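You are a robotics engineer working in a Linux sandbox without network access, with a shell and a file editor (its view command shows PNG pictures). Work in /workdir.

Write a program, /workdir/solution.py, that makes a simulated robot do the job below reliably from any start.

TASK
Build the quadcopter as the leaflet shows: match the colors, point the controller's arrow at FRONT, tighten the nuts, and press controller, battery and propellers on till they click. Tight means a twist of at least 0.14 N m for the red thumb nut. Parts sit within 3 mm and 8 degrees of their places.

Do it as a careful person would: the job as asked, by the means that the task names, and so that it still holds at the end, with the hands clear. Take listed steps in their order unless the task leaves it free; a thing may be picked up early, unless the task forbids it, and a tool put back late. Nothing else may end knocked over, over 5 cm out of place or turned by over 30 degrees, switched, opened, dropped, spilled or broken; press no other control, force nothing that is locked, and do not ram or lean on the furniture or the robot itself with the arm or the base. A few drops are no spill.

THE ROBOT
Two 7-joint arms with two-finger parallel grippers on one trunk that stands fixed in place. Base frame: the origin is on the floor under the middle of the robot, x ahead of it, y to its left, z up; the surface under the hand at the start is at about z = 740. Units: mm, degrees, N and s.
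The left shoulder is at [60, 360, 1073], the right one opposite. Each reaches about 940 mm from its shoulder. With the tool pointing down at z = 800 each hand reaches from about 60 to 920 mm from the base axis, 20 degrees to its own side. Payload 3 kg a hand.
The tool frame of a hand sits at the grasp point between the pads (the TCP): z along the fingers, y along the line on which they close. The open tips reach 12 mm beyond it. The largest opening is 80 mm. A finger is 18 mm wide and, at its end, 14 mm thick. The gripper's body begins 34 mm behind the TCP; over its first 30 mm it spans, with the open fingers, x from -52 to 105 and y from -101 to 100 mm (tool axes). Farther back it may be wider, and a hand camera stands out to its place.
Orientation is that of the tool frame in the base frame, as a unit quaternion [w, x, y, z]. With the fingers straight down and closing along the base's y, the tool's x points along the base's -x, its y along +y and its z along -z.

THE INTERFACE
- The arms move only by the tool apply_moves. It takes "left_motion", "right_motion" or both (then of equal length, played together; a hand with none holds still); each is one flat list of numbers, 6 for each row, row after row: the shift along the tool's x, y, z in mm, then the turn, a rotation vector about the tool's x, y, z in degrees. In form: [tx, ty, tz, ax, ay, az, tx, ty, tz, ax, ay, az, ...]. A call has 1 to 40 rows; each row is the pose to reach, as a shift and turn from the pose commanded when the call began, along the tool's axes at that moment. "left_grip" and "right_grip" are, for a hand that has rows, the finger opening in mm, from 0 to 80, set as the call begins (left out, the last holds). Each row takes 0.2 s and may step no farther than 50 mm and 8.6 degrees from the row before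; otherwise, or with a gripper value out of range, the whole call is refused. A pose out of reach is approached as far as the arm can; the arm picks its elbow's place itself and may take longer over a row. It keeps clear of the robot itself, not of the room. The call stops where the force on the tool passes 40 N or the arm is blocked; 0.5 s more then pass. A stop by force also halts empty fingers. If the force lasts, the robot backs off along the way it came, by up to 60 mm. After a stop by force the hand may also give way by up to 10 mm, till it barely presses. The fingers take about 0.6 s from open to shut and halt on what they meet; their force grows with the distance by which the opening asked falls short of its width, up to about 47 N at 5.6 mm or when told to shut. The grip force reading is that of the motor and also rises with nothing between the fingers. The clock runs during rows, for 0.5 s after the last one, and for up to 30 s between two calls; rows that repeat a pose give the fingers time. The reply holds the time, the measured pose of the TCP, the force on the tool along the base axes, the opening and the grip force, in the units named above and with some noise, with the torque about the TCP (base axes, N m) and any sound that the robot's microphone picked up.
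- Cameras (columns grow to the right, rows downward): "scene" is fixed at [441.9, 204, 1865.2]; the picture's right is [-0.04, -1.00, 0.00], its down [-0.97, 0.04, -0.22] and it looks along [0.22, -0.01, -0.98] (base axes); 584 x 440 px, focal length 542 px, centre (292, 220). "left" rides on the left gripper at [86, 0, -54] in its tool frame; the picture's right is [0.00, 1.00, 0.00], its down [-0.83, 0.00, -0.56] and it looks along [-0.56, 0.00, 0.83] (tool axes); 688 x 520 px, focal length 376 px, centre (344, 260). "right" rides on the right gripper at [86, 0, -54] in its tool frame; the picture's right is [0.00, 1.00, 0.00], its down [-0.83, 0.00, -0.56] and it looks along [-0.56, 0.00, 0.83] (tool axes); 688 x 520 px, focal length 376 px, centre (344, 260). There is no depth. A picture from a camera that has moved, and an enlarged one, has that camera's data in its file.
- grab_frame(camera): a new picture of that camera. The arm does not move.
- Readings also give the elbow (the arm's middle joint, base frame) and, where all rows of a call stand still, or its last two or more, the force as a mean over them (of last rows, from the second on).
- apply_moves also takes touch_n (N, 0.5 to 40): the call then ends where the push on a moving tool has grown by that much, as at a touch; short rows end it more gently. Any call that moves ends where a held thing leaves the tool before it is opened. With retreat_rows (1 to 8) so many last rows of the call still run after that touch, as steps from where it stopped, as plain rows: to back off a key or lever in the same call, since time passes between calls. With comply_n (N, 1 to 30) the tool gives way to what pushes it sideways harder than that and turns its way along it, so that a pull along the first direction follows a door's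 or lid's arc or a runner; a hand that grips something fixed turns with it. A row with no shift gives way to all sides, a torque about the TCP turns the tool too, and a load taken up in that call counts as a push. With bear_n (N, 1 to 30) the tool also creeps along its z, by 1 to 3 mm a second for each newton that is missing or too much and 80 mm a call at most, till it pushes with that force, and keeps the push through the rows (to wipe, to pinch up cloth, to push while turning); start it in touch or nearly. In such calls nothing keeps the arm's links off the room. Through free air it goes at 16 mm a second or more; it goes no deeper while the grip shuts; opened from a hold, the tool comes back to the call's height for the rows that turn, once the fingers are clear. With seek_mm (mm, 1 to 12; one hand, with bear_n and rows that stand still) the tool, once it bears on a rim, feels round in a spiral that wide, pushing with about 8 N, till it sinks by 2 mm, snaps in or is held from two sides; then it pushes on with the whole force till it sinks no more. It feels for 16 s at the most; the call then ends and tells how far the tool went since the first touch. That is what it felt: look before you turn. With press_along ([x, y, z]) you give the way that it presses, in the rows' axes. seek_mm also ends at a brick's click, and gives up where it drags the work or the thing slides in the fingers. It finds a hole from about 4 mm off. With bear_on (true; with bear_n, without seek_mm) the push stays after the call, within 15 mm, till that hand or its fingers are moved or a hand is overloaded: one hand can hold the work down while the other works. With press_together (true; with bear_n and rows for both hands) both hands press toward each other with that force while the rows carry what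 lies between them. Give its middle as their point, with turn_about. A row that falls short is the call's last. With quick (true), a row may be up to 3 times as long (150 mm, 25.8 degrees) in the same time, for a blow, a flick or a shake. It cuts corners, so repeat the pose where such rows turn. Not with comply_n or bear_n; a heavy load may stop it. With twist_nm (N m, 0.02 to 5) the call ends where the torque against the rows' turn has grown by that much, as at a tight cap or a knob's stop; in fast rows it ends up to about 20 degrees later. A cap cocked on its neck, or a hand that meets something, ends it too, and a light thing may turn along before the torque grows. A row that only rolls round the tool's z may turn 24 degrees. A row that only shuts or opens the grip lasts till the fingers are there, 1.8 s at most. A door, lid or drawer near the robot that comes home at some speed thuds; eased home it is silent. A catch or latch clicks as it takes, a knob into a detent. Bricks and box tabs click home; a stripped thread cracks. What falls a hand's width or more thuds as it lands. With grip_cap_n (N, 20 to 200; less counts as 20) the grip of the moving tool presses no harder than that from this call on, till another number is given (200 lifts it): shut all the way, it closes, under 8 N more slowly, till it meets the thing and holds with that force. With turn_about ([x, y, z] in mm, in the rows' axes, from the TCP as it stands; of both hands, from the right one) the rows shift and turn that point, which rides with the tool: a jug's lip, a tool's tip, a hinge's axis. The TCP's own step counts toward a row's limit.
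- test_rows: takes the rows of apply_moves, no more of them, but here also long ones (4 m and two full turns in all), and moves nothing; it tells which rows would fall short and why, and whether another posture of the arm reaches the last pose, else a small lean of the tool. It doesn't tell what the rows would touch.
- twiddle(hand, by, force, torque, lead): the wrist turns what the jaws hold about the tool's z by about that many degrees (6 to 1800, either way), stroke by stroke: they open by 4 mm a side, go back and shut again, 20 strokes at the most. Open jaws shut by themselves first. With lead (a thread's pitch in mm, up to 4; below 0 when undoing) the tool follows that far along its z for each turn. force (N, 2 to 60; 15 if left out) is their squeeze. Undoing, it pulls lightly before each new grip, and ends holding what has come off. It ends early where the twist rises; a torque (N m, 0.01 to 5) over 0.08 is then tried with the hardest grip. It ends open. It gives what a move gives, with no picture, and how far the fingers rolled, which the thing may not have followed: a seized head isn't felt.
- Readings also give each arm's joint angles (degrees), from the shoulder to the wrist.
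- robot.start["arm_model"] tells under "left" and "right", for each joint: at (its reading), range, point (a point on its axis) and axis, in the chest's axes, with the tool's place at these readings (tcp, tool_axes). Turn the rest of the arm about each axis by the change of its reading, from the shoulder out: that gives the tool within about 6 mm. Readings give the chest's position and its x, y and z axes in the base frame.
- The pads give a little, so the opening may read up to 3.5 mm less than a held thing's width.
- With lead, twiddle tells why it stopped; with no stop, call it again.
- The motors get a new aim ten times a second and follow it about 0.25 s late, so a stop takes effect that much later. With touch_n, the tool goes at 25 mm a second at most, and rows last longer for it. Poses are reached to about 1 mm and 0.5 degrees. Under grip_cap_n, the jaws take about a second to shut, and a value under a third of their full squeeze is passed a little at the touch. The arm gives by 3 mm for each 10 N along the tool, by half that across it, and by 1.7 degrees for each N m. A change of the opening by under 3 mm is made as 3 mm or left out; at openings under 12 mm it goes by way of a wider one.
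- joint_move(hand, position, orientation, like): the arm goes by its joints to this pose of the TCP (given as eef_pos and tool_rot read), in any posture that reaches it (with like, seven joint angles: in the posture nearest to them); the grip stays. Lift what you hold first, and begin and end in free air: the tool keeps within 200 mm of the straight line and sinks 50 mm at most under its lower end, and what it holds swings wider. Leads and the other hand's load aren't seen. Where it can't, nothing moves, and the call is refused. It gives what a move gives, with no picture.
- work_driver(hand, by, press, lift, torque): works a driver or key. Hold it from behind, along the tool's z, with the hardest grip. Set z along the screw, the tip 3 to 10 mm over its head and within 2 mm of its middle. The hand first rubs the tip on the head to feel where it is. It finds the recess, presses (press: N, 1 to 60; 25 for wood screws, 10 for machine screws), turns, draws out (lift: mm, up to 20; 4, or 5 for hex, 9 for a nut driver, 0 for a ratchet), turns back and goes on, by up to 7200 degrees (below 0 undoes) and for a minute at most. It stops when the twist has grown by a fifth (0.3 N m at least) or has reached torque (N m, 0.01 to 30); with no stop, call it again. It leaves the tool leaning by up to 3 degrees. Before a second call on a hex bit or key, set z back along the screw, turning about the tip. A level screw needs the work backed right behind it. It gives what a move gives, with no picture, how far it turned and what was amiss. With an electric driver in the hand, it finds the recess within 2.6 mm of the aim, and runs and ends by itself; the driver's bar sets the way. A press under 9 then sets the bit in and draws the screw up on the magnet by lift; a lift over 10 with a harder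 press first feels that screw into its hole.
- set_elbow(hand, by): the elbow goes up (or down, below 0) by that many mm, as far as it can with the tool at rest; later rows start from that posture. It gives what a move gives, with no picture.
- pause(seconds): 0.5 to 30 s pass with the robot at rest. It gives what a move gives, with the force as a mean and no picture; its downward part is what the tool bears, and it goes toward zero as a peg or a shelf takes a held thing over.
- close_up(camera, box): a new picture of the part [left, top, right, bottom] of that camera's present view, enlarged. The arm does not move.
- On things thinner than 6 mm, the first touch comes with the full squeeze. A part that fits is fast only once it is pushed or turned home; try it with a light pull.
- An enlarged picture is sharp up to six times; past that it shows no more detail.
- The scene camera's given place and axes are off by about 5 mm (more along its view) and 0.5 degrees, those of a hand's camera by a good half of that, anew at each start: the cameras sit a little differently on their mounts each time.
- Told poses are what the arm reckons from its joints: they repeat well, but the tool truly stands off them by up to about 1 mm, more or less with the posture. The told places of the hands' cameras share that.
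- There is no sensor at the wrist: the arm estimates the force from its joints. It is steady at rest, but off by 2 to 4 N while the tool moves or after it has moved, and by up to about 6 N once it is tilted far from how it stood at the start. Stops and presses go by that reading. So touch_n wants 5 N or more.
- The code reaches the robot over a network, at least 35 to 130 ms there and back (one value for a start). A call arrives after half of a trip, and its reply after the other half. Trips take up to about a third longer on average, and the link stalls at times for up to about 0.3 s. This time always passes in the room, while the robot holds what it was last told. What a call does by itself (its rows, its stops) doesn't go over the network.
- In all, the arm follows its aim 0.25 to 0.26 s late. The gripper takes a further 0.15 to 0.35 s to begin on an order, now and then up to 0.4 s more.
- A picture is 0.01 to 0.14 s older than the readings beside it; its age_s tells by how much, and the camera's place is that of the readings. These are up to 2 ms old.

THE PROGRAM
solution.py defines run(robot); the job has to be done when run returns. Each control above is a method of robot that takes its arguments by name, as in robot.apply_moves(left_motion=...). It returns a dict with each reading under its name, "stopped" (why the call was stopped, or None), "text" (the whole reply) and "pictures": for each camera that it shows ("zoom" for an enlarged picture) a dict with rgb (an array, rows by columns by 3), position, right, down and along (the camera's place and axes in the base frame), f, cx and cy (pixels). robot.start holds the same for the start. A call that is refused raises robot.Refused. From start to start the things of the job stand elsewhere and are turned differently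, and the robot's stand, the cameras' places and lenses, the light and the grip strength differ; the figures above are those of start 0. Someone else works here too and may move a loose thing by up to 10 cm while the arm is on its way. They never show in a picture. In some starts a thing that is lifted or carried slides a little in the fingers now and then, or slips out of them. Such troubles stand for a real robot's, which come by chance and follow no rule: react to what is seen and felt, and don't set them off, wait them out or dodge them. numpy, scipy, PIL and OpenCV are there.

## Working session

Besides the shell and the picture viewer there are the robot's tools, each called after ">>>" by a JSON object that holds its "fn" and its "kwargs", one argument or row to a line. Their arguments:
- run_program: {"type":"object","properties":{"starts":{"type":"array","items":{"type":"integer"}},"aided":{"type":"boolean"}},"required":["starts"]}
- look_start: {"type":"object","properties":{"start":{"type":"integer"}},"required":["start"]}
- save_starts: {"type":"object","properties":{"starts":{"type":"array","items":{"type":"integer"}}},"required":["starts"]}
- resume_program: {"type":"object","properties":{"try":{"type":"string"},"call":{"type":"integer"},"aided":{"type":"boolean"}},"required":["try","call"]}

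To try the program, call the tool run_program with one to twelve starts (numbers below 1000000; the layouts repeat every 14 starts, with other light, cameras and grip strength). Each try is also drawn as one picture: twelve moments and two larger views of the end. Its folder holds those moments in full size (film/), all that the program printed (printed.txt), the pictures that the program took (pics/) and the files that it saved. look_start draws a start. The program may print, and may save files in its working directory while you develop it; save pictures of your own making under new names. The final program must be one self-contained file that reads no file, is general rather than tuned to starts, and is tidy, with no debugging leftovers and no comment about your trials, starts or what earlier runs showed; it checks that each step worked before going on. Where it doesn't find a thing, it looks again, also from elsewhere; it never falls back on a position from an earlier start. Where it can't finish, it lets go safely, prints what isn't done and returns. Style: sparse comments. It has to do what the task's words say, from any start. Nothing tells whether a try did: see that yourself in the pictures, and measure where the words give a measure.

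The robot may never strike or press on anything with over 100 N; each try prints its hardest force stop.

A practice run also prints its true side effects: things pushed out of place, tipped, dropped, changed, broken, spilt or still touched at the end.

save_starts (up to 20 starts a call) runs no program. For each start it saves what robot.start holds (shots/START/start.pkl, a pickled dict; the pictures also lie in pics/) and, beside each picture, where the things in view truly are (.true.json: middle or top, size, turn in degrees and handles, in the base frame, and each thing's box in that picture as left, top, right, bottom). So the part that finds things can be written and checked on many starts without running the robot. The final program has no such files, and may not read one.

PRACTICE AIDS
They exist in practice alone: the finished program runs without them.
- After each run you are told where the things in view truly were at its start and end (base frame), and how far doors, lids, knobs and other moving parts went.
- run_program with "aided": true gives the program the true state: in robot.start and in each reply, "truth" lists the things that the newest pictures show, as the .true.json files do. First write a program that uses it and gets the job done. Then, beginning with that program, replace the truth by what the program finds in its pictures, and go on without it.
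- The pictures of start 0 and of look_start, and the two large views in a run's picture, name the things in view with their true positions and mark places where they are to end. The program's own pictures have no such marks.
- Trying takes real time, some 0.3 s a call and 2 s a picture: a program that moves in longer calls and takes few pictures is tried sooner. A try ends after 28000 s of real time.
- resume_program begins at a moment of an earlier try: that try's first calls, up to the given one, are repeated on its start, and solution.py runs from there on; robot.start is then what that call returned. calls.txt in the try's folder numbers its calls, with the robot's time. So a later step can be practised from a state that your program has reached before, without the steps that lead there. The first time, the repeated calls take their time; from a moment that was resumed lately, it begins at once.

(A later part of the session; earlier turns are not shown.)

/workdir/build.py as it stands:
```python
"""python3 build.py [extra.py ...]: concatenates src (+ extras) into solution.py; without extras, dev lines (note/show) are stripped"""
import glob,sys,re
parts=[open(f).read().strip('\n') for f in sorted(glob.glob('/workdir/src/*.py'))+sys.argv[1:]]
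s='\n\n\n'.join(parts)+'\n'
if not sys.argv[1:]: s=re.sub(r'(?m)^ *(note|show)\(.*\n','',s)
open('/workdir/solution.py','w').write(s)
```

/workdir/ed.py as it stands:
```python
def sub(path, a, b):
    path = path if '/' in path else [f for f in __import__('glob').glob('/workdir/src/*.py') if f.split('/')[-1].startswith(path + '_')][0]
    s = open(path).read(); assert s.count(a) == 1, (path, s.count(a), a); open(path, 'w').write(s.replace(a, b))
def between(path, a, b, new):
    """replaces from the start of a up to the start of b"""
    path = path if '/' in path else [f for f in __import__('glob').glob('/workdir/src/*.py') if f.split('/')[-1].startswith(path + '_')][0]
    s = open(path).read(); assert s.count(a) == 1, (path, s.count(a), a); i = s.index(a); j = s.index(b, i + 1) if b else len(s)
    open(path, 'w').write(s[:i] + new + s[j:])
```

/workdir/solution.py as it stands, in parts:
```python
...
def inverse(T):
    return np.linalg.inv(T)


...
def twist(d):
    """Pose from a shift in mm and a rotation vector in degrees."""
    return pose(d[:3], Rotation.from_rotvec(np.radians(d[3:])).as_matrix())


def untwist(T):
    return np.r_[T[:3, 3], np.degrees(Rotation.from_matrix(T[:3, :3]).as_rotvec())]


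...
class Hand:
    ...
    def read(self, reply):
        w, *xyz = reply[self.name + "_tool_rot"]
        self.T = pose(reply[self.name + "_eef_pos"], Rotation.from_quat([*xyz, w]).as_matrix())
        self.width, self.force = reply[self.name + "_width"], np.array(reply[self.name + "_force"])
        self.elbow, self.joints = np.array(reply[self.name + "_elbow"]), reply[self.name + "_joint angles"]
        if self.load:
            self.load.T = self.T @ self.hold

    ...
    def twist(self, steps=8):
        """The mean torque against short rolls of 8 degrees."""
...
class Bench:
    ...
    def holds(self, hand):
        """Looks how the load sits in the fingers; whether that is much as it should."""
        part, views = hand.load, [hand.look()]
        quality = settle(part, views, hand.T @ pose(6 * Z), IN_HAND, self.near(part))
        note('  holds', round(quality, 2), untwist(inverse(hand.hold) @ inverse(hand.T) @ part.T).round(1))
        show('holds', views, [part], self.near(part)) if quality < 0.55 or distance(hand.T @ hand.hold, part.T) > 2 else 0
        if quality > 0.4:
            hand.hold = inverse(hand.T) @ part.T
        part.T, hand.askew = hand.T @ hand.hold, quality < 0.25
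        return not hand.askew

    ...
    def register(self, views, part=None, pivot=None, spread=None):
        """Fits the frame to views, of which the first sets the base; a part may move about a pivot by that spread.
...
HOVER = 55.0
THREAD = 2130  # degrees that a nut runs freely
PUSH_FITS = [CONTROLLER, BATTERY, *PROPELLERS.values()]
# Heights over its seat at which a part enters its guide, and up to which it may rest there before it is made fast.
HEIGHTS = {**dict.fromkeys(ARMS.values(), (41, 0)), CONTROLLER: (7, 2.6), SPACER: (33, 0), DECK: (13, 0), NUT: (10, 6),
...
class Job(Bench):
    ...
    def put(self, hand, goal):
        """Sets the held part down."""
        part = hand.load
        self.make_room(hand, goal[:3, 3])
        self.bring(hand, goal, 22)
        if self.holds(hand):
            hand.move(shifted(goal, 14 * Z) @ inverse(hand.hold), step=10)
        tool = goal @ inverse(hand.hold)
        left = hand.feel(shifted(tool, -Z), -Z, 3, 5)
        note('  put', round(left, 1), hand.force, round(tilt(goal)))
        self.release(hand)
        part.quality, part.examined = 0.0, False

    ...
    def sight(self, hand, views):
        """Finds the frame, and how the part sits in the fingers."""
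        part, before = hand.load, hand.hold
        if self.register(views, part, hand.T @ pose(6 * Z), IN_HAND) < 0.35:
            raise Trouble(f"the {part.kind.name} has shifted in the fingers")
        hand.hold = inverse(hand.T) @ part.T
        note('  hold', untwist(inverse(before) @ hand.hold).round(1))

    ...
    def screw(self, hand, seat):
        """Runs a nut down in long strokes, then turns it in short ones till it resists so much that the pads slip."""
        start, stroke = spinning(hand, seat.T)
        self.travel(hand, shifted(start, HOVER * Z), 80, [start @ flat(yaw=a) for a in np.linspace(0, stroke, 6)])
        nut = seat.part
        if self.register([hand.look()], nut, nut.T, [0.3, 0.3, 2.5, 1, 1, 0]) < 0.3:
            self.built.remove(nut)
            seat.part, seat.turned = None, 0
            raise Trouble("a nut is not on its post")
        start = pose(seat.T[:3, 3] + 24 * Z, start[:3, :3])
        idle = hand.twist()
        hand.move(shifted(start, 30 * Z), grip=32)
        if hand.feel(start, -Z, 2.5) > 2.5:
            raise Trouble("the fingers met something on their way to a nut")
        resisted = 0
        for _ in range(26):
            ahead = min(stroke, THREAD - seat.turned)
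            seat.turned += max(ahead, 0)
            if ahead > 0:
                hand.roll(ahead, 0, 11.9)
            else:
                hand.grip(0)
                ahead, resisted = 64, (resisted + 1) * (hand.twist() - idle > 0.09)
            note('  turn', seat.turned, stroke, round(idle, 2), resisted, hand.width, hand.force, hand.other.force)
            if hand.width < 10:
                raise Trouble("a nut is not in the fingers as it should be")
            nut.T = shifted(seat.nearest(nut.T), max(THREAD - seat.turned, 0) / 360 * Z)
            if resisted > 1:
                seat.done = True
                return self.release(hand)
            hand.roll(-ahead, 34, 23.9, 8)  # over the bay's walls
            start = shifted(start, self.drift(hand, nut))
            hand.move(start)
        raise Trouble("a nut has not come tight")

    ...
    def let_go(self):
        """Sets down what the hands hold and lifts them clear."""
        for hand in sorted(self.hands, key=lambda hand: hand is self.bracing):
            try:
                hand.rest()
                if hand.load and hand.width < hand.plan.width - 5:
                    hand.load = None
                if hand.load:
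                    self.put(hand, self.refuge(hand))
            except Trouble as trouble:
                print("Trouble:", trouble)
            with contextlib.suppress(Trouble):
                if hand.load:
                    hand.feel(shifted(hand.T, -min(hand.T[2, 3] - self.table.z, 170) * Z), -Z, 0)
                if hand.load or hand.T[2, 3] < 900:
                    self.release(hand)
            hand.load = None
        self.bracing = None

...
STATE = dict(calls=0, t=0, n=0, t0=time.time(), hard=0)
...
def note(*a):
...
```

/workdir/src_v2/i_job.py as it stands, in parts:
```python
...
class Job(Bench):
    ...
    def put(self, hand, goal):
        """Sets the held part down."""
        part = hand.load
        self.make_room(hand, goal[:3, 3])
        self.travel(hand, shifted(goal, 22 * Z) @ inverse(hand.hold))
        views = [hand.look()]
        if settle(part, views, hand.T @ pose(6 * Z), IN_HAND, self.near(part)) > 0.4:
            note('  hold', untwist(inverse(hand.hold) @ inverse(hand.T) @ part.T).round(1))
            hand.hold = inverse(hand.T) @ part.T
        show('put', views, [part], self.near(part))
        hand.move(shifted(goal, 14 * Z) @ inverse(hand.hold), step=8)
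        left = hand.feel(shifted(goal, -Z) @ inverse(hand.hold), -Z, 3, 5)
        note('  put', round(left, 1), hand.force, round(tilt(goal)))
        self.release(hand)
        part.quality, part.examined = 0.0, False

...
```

View /workdir/v/a.png

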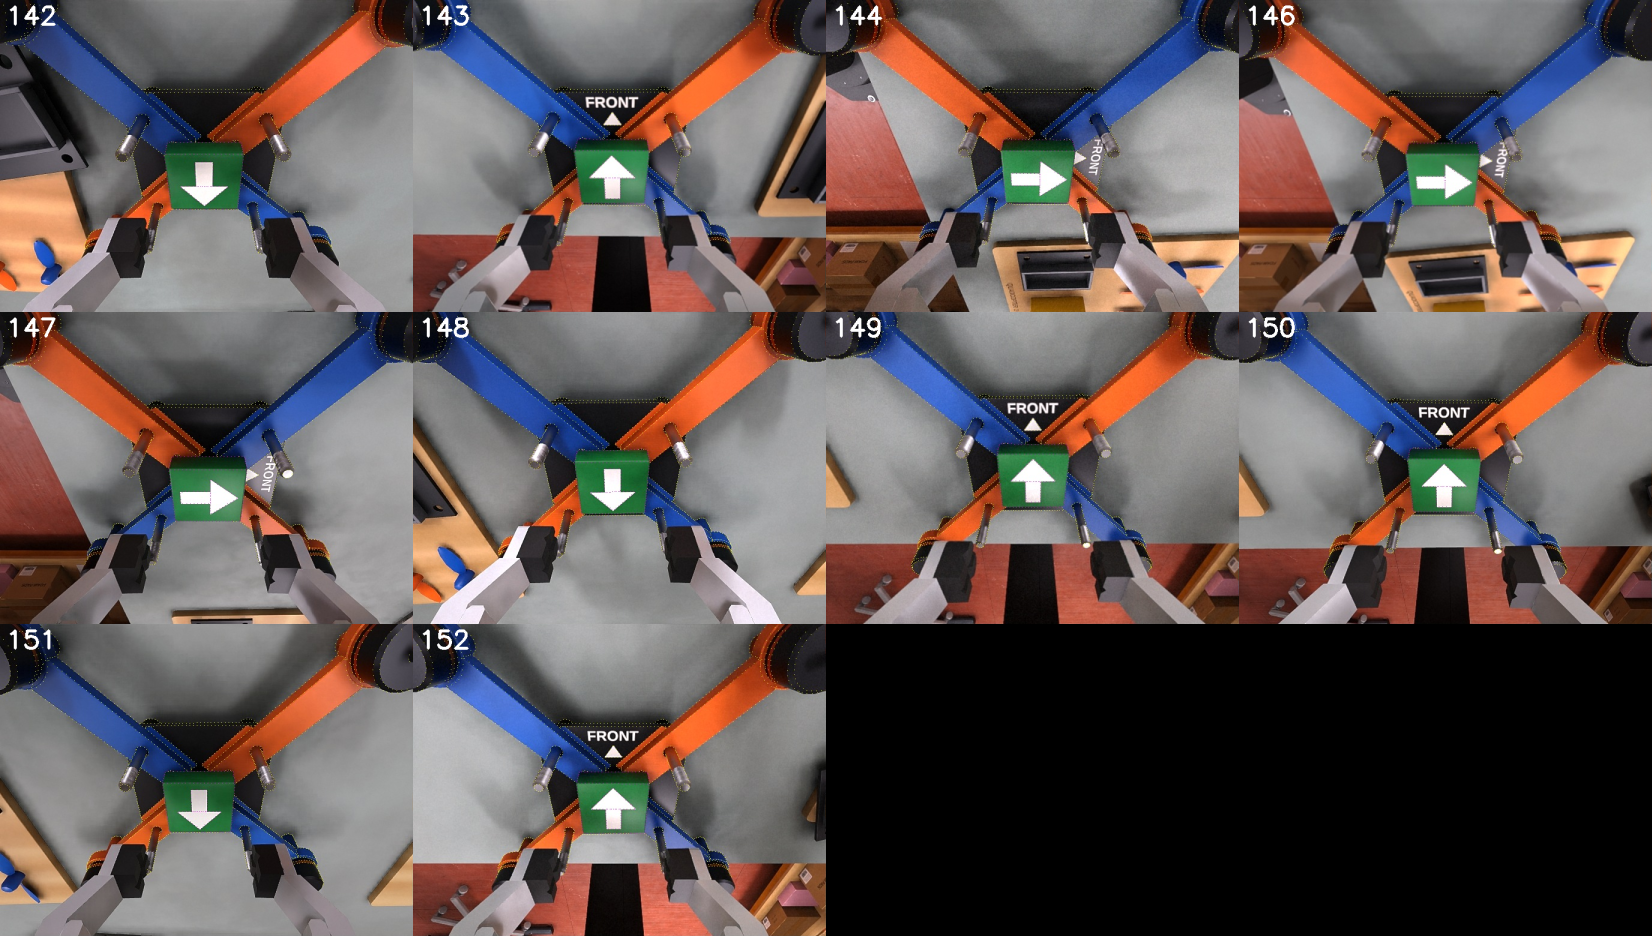

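View /workdir/runs/032_start149/film.png

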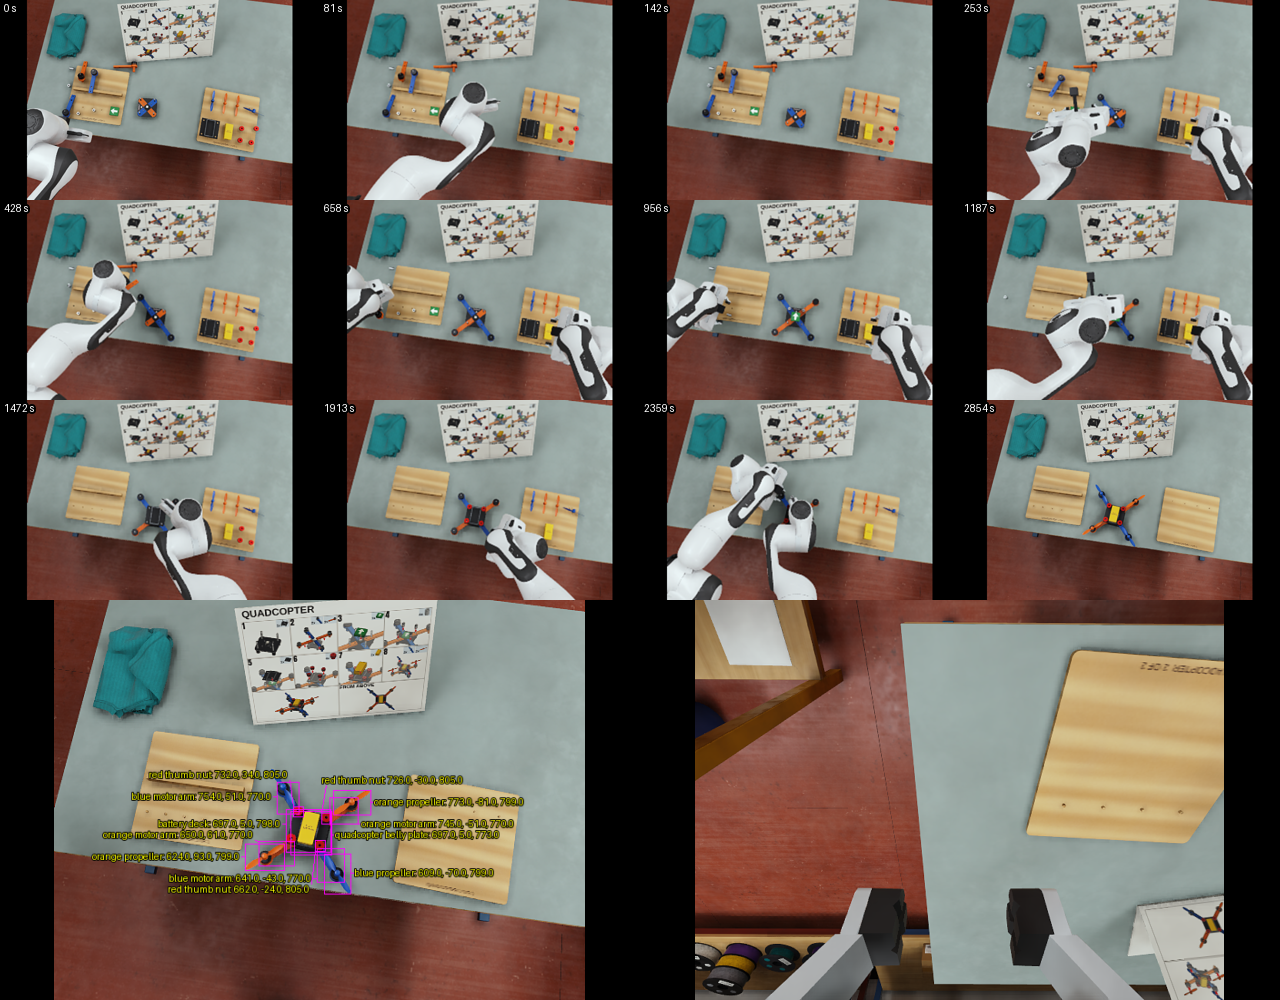

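```bash
cd /workdir; cat > e1.py <<'E'
from ed import *
sub('i', '''THREAD = 2130  # degrees that a nut runs freely
''', '''THREAD = 2130  # degrees that a nut runs freely
TIGHT = 0.17  # N m, with some to spare
''')
sub('i', '''        resisted = 0
        for _ in range(26):''', '''        twists = [0.0]
        for _ in range(26):''')
sub('i', '''                ahead, resisted = 64, (resisted + 1) * (hand.twist() - idle > 0.09)
            note('  turn', seat.turned, stroke, round(idle, 2), resisted, hand.width''', '''                ahead = 64
                twists.append(hand.twist() - idle)
            note('  turn', seat.turned, stroke, round(idle, 2), np.round(twists[1:], 2), hand.width''')
sub('i', '''            if resisted > 1:
''', '''            if twists[-1] > TIGHT and twists[-2] > TIGHT / 2 or min(twists[-5:]) > TIGHT / 2:
''')
sub('i', '''"""Runs a nut down in long strokes, then turns it in short ones till it resists so much that the pads slip."""''',
 '''"""Runs a nut down in long strokes, then turns it in short ones till it is tight or the pads keep slipping."""''')
sub('i', '''            except Trouble as trouble:
                print("Trouble:", trouble)
                note('TROUBLE', trouble)
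''', '''            except (Trouble, ValueError, IndexError) as trouble:  # a picture that makes no sense is trouble too
                print("Trouble:", trouble)
                note('TROUBLE', trouble, '' if isinstance(trouble, Trouble) else __import__('traceback').format_exc())
''')
sub('i', '''        part, before = hand.load, hand.hold
        if self.register(views, part, hand.T''', '''        part = hand.load
        if self.register(views, part, hand.T''')
sub('i', '''        hand.hold = inverse(hand.T) @ part.T
        note('  hold', untwist(inverse(before) @ hand.hold).round(1))
''', '''        note('  hold', untwist(inverse(hand.hold) @ inverse(hand.T) @ part.T).round(1))
        hand.hold = inverse(hand.T) @ part.T
''')
E
python3 e1.py; python3 build.py; cat > lint.py <<'E'
import ast, re, collections
s = open('solution.py').read(); t = ast.parse(s)
for f in ast.walk(t):
    if isinstance(f, ast.FunctionDef):
        st = {n.id for n in ast.walk(f) if isinstance(n, ast.Name) and isinstance(n.ctx, ast.Store)} | {a.arg for a in f.args.args}
        ld = {n.id for n in ast.walk(f) if isinstance(n, ast.Name) and isinstance(n.ctx, ast.Load)}
        u = st - ld - {'_', 'self'}
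        if u: print('unused in', f.name, u)
words = collections.Counter(re.findall(r'\w+', s))
names = [n.name for n in ast.walk(t) if isinstance(n, (ast.FunctionDef, ast.ClassDef))] + [n.id for b in t.body if isinstance(b, ast.Assign) for n in ast.walk(b) if isinstance(n, ast.Name) and isinstance(n.ctx, ast.Store)]
names += [(a.asname or a.name).split('.')[0] for b in t.body if isinstance(b, (ast.Import, ast.ImportFrom)) for a in b.names]
names += [n.attr for n in ast.walk(t) if isinstance(n, ast.Attribute) and isinstance(n.ctx, ast.Store)]
print('once:', {n for n in names if words[n] < 2})
ld = {n.attr for n in ast.walk(t) if isinstance(n, ast.Attribute) and isinstance(n.ctx, ast.Load)}
print('attr never read:', {n.attr for n in ast.walk(t) if isinstance(n, ast.Attribute) and isinstance(n.ctx, ast.Store)} - ld)
print('long:', collections.Counter(len(l) // 5 * 5 for l in s.split('\n') if len(l) > 120), len(s.split('\n')), 'lines')
print(re.findall(r'.*(?:note|show|STATE|DEBUG|open)\(.*', s))
E
python3 lint.py; sed -n 1,222p solution.py
```

```text
unused in calibrate {'quality'}
unused in put {'left'}
unused in click {'part'}
once: {'run'}
attr never read: {'force'}
long: Counter({125: 16, 120: 12, 130: 11, 135: 1}) 2286 lines
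[]
import contextlib
import functools
import itertools

import cv2
import numpy as np
from scipy import ndimage
from scipy.spatial import cKDTree
from scipy.spatial.transform import Rotation

X, Y, Z = np.eye(3)


def unit(v):
    v = np.asarray(v, float)
    return v / np.maximum(np.linalg.norm(v, axis=-1, keepdims=True), 1e-9)


def turn(axis, degrees):
    return Rotation.from_rotvec(unit(axis) * np.radians(degrees)).as_matrix()


def pose(p=(0, 0, 0), R=None):
    T = np.eye(4)
    T[:3, 3] = p
    if R is not None:
        T[:3, :3] = R
    return T


def flat(x=0, y=0, z=0, yaw=0):
    return pose((x, y, z), turn(Z, yaw))


def inverse(T):
    return np.linalg.inv(T)


def apply(T, P):
    return np.asarray(P, float) @ T[:3, :3].T + T[:3, 3]


def shifted(T, d):
    return pose(T[:3, 3] + d, T[:3, :3])


def twist(d):
    """Pose from a shift in mm and a rotation vector in degrees."""
    return pose(d[:3], Rotation.from_rotvec(np.radians(d[3:])).as_matrix())


def untwist(T):
    return np.r_[T[:3, 3], np.degrees(Rotation.from_matrix(T[:3, :3]).as_rotvec())]


def distance(A, B):
    return float(np.linalg.norm(A[:3, 3] - B[:3, 3]))


def angle(A, B):
    return float(np.linalg.norm(untwist(inverse(A) @ B)[3:]))


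def heading(v):
    return float(np.degrees(np.arctan2(v[1], v[0])))


def tilt(T):
    return float(np.degrees(np.arccos(np.clip(T[2, 2], -1, 1))))


def wrap(a, period=360):
    return (a + period / 2) % period - period / 2


def grid(*axes):
    return np.stack(np.meshgrid(*axes, indexing="ij"), -1).reshape(-1, len(axes)).astype(float)


def circle(n):
    a = (np.arange(n) + 0.5) * 2 * np.pi / n
    return np.c_[np.cos(a), np.sin(a), np.zeros(n)]


NONE, ORANGE, BLUE, RED, YELLOW, GREEN, WHITE, BLACK, GREY, METAL, HOLE, WOOD, TABLE, ROBOT = range(14)


class Shape:
    """A union of convex solids, with points sampled along its edges."""

    def __init__(self):
        self.solids, self.rods, self.lines, self.points = [], [], [], []

    def solid(self, corners, normals, offsets, colour):
        middle = (corners.min(0) + corners.max(0)) / 2
        radius = np.linalg.norm(corners - middle, axis=1).max()
        self.solids.append((normals, offsets, colour, middle, radius))
        self.points.append(corners)

    def line(self, a, b, step=2.0):
        length = np.linalg.norm(b - a)
        n = max(1, int(round(length / step)))
        s = (np.arange(n)[:, None] + 0.5) / n
        self.lines.append(np.c_[a + s * (b - a), np.tile(unit(b - a), (n, 1))])

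    def prism(self, outline, z0, z1, colour, at=np.eye(4), edges=True):
        """Outline counter-clockwise; z0 == z1 makes a painted mark."""
        outline = np.asarray(outline, float)
        painted = z0 == z1
        low, top = (apply(at, np.c_[outline, np.full(len(outline), z)]) for z in (z0, z1 + 0.02 * painted))
        up = at[:3, 2]
        sides = unit(np.cross(np.roll(low, -1, 0) - low, up))
        normals = np.r_[sides, [up, -up]]
        self.solid(np.r_[low, top], normals, (normals * np.r_[low, top[:1], low[:1]]).sum(1), colour)
        for i in range(len(outline) if edges else 0):
            self.line(top[i - 1], top[i])
            if not painted:
                self.line(low[i - 1], low[i])
                if sides[i - 1] @ sides[i] < 0.7:
                    self.line(low[i], top[i])

    def box(self, x0, x1, y0, y1, z0, z1, colour, at=np.eye(4), edges=True):
        self.prism([(x0, y0), (x1, y0), (x1, y1), (x0, y1)], z0, z1, colour, at, edges)

    def rod(self, x, y, z0, z1, r0, colour, r1=None, rims=(0, 1)):
        """An upright cylinder or cone; z0 == z1 makes a painted disc."""
        r1 = r0 if r1 is None else r1
        ends = np.array([[x, y, z0], [x, y, z1 + 0.02 * (z0 == z1)]], float)
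        out = circle(16)
        sides = unit(out + Z * (r0 - r1) / (ends[1, 2] - z0))
        corners = 1.009 * unit(out + np.roll(out, 1, 0))
        low, top = ends[0] + corners * r0, ends[1] + corners * r1
        normals = np.r_[sides, [Z, -Z]]
        self.solid(np.r_[low, top], normals, (normals * np.r_[low, top[:1], low[:1]]).sum(1), colour)
        for i in rims if z1 > z0 else (1,):
            r = (r0, r1)[i]
            out = circle(int(np.clip(r * 3.5, 12, 40)))
            self.lines.append(np.c_[ends[i] + out * r, np.cross(Z, out)])
        if z1 - z0 > 1.5:
            self.rods.append((ends, r0, r1))

    def encloses(self, P, margin=0.0):
        return np.any([(P @ normals.T - offsets).max(1) < margin for normals, offsets, *_ in self.solids], axis=0)

    def skin(self):
        """Points spread evenly over the surface in random order, with their normals and colours."""
        rng, faces = np.random.default_rng(0), []
        for corners, (normals, _, colour, *_) in zip(self.points, self.solids):
            low, top = np.split(corners, 2)
            for i in range(len(low)):
                j = (i + 1) % len(low)
                faces += [(low[i], low[j], top[j], normals[i], colour), (low[i], top[i], top[j], normals[i], colour),
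                          (top[i], top[j], top.mean(0), normals[-2], colour),
                          (low[i], low[j], low.mean(0), normals[-1], colour)]
        a, b, c, normal, colour = map(np.array, zip(*faces))
        area = np.linalg.norm(np.cross(b - a, c - a), axis=1) / 2
        i = rng.choice(len(area), int(np.clip(area.sum() / 10, 400, 6000)), p=area / area.sum())
        mix = rng.dirichlet([1, 1, 1], len(i))
        P = a[i] * mix[:, :1] + b[i] * mix[:, 1:2] + c[i] * mix[:, 2:]
        open_air = ~self.encloses(P + 0.01 * normal[i])
        return P[open_air], normal[i][open_air], colour[i][open_air]

    def corners(self):
        return np.concatenate(self.points)

    def middle(self):
        return (self.corners.min(0) + self.corners.max(0)) / 2

    def balls(self):
        return np.array([solid[3] for solid in self.solids]).reshape(-1, 3), np.array([solid[4] for solid in self.solids])

    def cloud(self):
        return np.concatenate([self.skin[0], self.corners] + [line[::2, :3] for line in self.lines])

    def edges(self, eye):
        """Points and tangents of the sharp edges and of the rods' outlines as seen from eye."""
        found = list(self.lines)
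        for ends, r0, r1 in self.rods:
            d, height = eye - ends[0], ends[1, 2] - ends[0, 2]
            c = (r0 + (r1 - r0) * d[2] / height) / max(np.hypot(d[0], d[1]), 1e-6)
            if abs(c) < 0.95:
                n = max(2, int(round(height / 1.5)))
                s = (np.arange(n)[:, None] + 0.5) / n
                for a in np.arctan2(d[1], d[0]) + np.array([-1, 1]) * np.arccos(c):
                    out = np.array([np.cos(a), np.sin(a), 0])
                    low, top = ends[0] + out * r0, ends[1] + out * r1
                    found.append(np.c_[low + s * (top - low), np.tile(unit(top - low), (n, 1))])
        found = np.concatenate(found)
        return found[:, :3], found[:, 3:]


def cast(eye, rays, bodies):
    """Distance and colour of the first hit along each ray; bodies are (shape, pose) pairs."""
    depth, colour = np.full(len(rays), np.inf), np.zeros(len(rays), int)
    for shape, T in bodies:
        o, d = (eye - T[:3, 3]) @ T[:3, :3], rays @ T[:3, :3]
        middles, radii = shape.balls
        near = ((middles - o) @ d.T) ** 2 > (((middles - o) ** 2).sum(1) - radii ** 2)[:, None]
        for k in np.flatnonzero(near.any(1)):
            normals, offsets, paint, *_ = shape.solids[k]
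            i = np.flatnonzero(near[k])
            slope = normals @ d[i].T + 1e-12
            t = (offsets - normals @ o)[:, None] / slope
            enter, leave = np.where(slope < 0, t, -np.inf).max(0), np.where(slope < 0, np.inf, t).min(0)
            hit = (enter < leave) & (enter > 0) & (enter < depth[i])
            depth[i[hit]], colour[i[hit]] = enter[hit], paint
    return depth, colour


def rounded(half_x, half_y, radius, n=4):
    a = np.linspace(0, np.pi / 2, n + 1)
    return [(sx * (half_x - radius) + radius * np.cos(b), sy * (half_y - radius) + radius * np.sin(b))
            for k, (sx, sy) in enumerate([(1, 1), (-1, 1), (-1, -1), (1, -1)]) for b in a + k * np.pi / 2]


POST, PIN, MOTOR = 45.0, 24.0, 115.0
CORNERS = (45, 135, 225, 315)
```

```bash
cd /workdir && python3 build.py && python3 lint.py; wc -l solution.py; ls runs | tail -5
```

```text
unused in calibrate {'quality'}
unused in put {'left'}
unused in click {'part'}
once: {'run'}
attr never read: {'force'}
long: Counter({125: 16, 120: 12, 130: 11, 135: 1}) 2286 lines
[]
2285 solution.py
032_start148
032_start149
032_start150
032_start151
032_start152
```

```bash
cd /workdir && grep -n "quality" src/*.py; grep -n "\.force\b" src/*.py x/*.py; cat build.py; wc -l src/*.py
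```

```text
src/d_vision.py:33:        self.quality, self.examined = 0.0, False
src/e_detect.py:152:                note('   ', kind.name, best.middle.round(), [(round(tilt(b.T)), round(float(b.quality), 2)) for b in bodies + [best]])
src/e_detect.py:153:                if best.quality > SURE[kind is SPACER]:
src/e_detect.py:158:                    tried.append((P, 1 + (best.quality < 0.15)))
src/e_detect.py:161:        for body in sorted(doubtful, key=lambda b: -b.quality):
src/e_detect.py:163:            if len(found) < count and body.quality > LIKELY[kind is SPACER] and apart:
src/e_detect.py:197:    if body.kind is NUT and body.quality < SURE[0]:
src/e_detect.py:202:    return max([body] + twins, key=lambda b: b.quality + 0.2 * colour_match(b, views, others, [WHITE]))
src/e_detect.py:223:    body.quality = agreement(contours) * np.sqrt(match) + 0.05 * upright - 0.05 * (not resting)
src/e_detect.py:226:        body.quality += 0.3 * ramp(np.mean(gleam), 160, 200) - 0.15
src/e_detect.py:231:    return body.quality
src/h_scene.py:72:        quality = settle(part, views, hand.T @ pose(6 * Z), IN_HAND, self.near(part))
src/h_scene.py:73:        note('  holds', round(quality, 2), untwist(inverse(hand.hold) @ inverse(hand.T) @ part.T).round(1))
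src/h_scene.py:74:        show('holds', views, [part], self.near(part)) if quality < 0.55 or distance(hand.T @ hand.hold, part.T) > 2 else 0
src/h_scene.py:75:        if quality > 0.4:
src/h_scene.py:77:        part.T, hand.askew = hand.T @ hand.hold, quality < 0.25
src/h_scene.py:137:            hand.mount, quality = find_mount(renewed(fingers[hand]), hand.width)
src/h_scene.py:138:            note('mount', hand.name, untwist(inverse(NOMINAL_MOUNT) @ hand.mount).round(1), round(quality, 2))
src/h_scene.py:175:        note('survey', [(b.kind.name[:8], round(float(b.quality), 2), round(tilt(b.T))) for b in self.loose if b.quality < 0.62 or tilt(b.T) > 30], [k.name for k in KINDS if self.lacking(k)])
src/h_scene.py:197:        if not found or found[0].quality < SURE[kind is SPACER]:
src/h_scene.py:199:        found = sorted(found, key=lambda body: -body.quality)[:1]
src/h_scene.py:200:        note('examine', kind.name, P.round(), [(b.middle.round(), round(float(b.quality), 2), round(tilt(b.T))) for b in found])
src/h_scene.py:228:                quality = agreement(fit(frame, views[:1], [whole(reach / 2.4)], others + parts, reach))
src/h_scene.py:229:            results.append((quality - 0.02 * doubt, [body.T for body in group]))
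src/h_scene.py:230:            note('follow', doubt, untwist(inverse(before[0]) @ self.plate.T).round(1), round(quality, 2)) if doubt or quality <= 0.6 else 0
src/h_scene.py:233:            if quality > 0.6:
src/h_scene.py:235:        quality, poses = max(results, key=lambda result: result[0])
src/h_scene.py:236:        if quality < 0.42:
src/h_scene.py:276:    quality, part.T = max(results, key=lambda result: result[0])
src/h_scene.py:277:    return quality
src/i_job.py:38:        return near and part.quality > 0.35
src/i_job.py:78:                if body.quality > part.quality + 0.1:
src/i_job.py:79:                    part.T, part.shape, part.quality, part.examined = body.T, body.shape, body.quality, False
src/i_job.py:83:        if part.quality < LIKELY[part.kind is SPACER] - 0.05:
src/i_job.py:94:        note('  pick', part.kind.name, round(part.quality, 2), untwist(inverse(plan.start) @ part.T).round(1))
src/i_job.py:126:        part.quality, part.examined = 0.0, False
src/i_job.py:203:        part.quality = self.register(self.pair(hand, seat), part, pose(part.middle), [1, 1, 1.5, 1, 1, 1.5])
src/i_job.py:204:        note('  check', round(part.quality, 2), seat.offset_of(part).round(1), round(angle(seat.nearest(part.T), part.T), 1))
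src/i_job.py:228:            note('seat', seat.kind.name, len(known), round(part.quality, 2), untwist(inverse(seat.nearest(part.T)) @ part.T).round(1))
src/i_job.py:230:            if seat.holds(part, rise) and (known or self.lacking(seat.kind) or part.quality > 0.5):
src/i_job.py:280:        doubtful = [part for part in unsure if part.quality < SURE[part.kind is SPACER] or tilt(part.T) > 60]
src/i_job.py:386:        quality = settle(nut, views, nut.T, [1.5, 1.5, 0.3, 0.1, 0.1, 0], self.near(nut))
src/i_job.py:388:        note('  drift', round(quality, 2), way.round(1), (way @ hand.T[:3, :3]).round(1))
src/i_job.py:390:        way *= quality > 0.4 and np.linalg.norm(way) > 1.5
src/f_robot.py:68:        self.width, self.force = reply[self.name + "_width"], np.array(reply[self.name + "_force"])
src/i_job.py:124:        note('  put', round(left, 1), hand.force, round(tilt(goal)))
src/i_job.py:161:            note('  in', untwist(inverse(seat.nearest(part.T)) @ part.T).round(2), hand.force)
src/i_job.py:164:                note('  seek', untwist(inverse(seat.nearest(part.T)) @ part.T).round(2), hand.force)
src/i_job.py:176:                note('  press', force, seat.offset_of(part).round(2), hand.force, hand.heard)
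src/i_job.py:179:            note('  shove held', seat.offset_of(part).round(2), hand.force, hand.heard)
src/i_job.py:191:                note('  shove', (hand.T - top)[:3, 3].round(1), hand.force, hand.heard)
src/i_job.py:371:            note('  turn', seat.turned, stroke, round(idle, 2), np.round(twists[1:], 2), hand.width, hand.force, hand.other.force)
x/e3.py:17:    H.move(shifted(grasp, 45 * up), grip=38); note(H.feel(grasp, -up, 2.5)); H.grip(0); note(H.width, H.force)
x/e3.py:29:    def tell(s): note(s, (W.T - g)[:3, 3].round(1), round(heading(W.T[:, 0])), W.force, W.reply[n + '_wrist_torque'][2], W.width, W.reply[n + '_grasp_force'], H.force, [x[:70] for x in said(W.reply)])
"""python3 build.py [extra.py ...]: concatenates src (+ extras) into solution.py; without extras, dev lines (note/show) are stripped"""
import glob,sys,re
parts=[open(f).read().strip('\n') for f in sorted(glob.glob('/workdir/src/*.py'))+sys.argv[1:]]
s='\n\n\n'.join(parts)+'\n'
if not sys.argv[1:]: s=re.sub(r'(?m)^ *(note|show)\(.*\n','',s)
open('/workdir/solution.py','w').write(s)
    84 src/a_geom.py
   136 src/b_shape.py
   166 src/c_models.py
   259 src/d_vision.py
   330 src/e_detect.py
   246 src/f_robot.py
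   320 src/g_plan.py
   277 src/h_scene.py
   498 src/i_job.py
  2316 total
```

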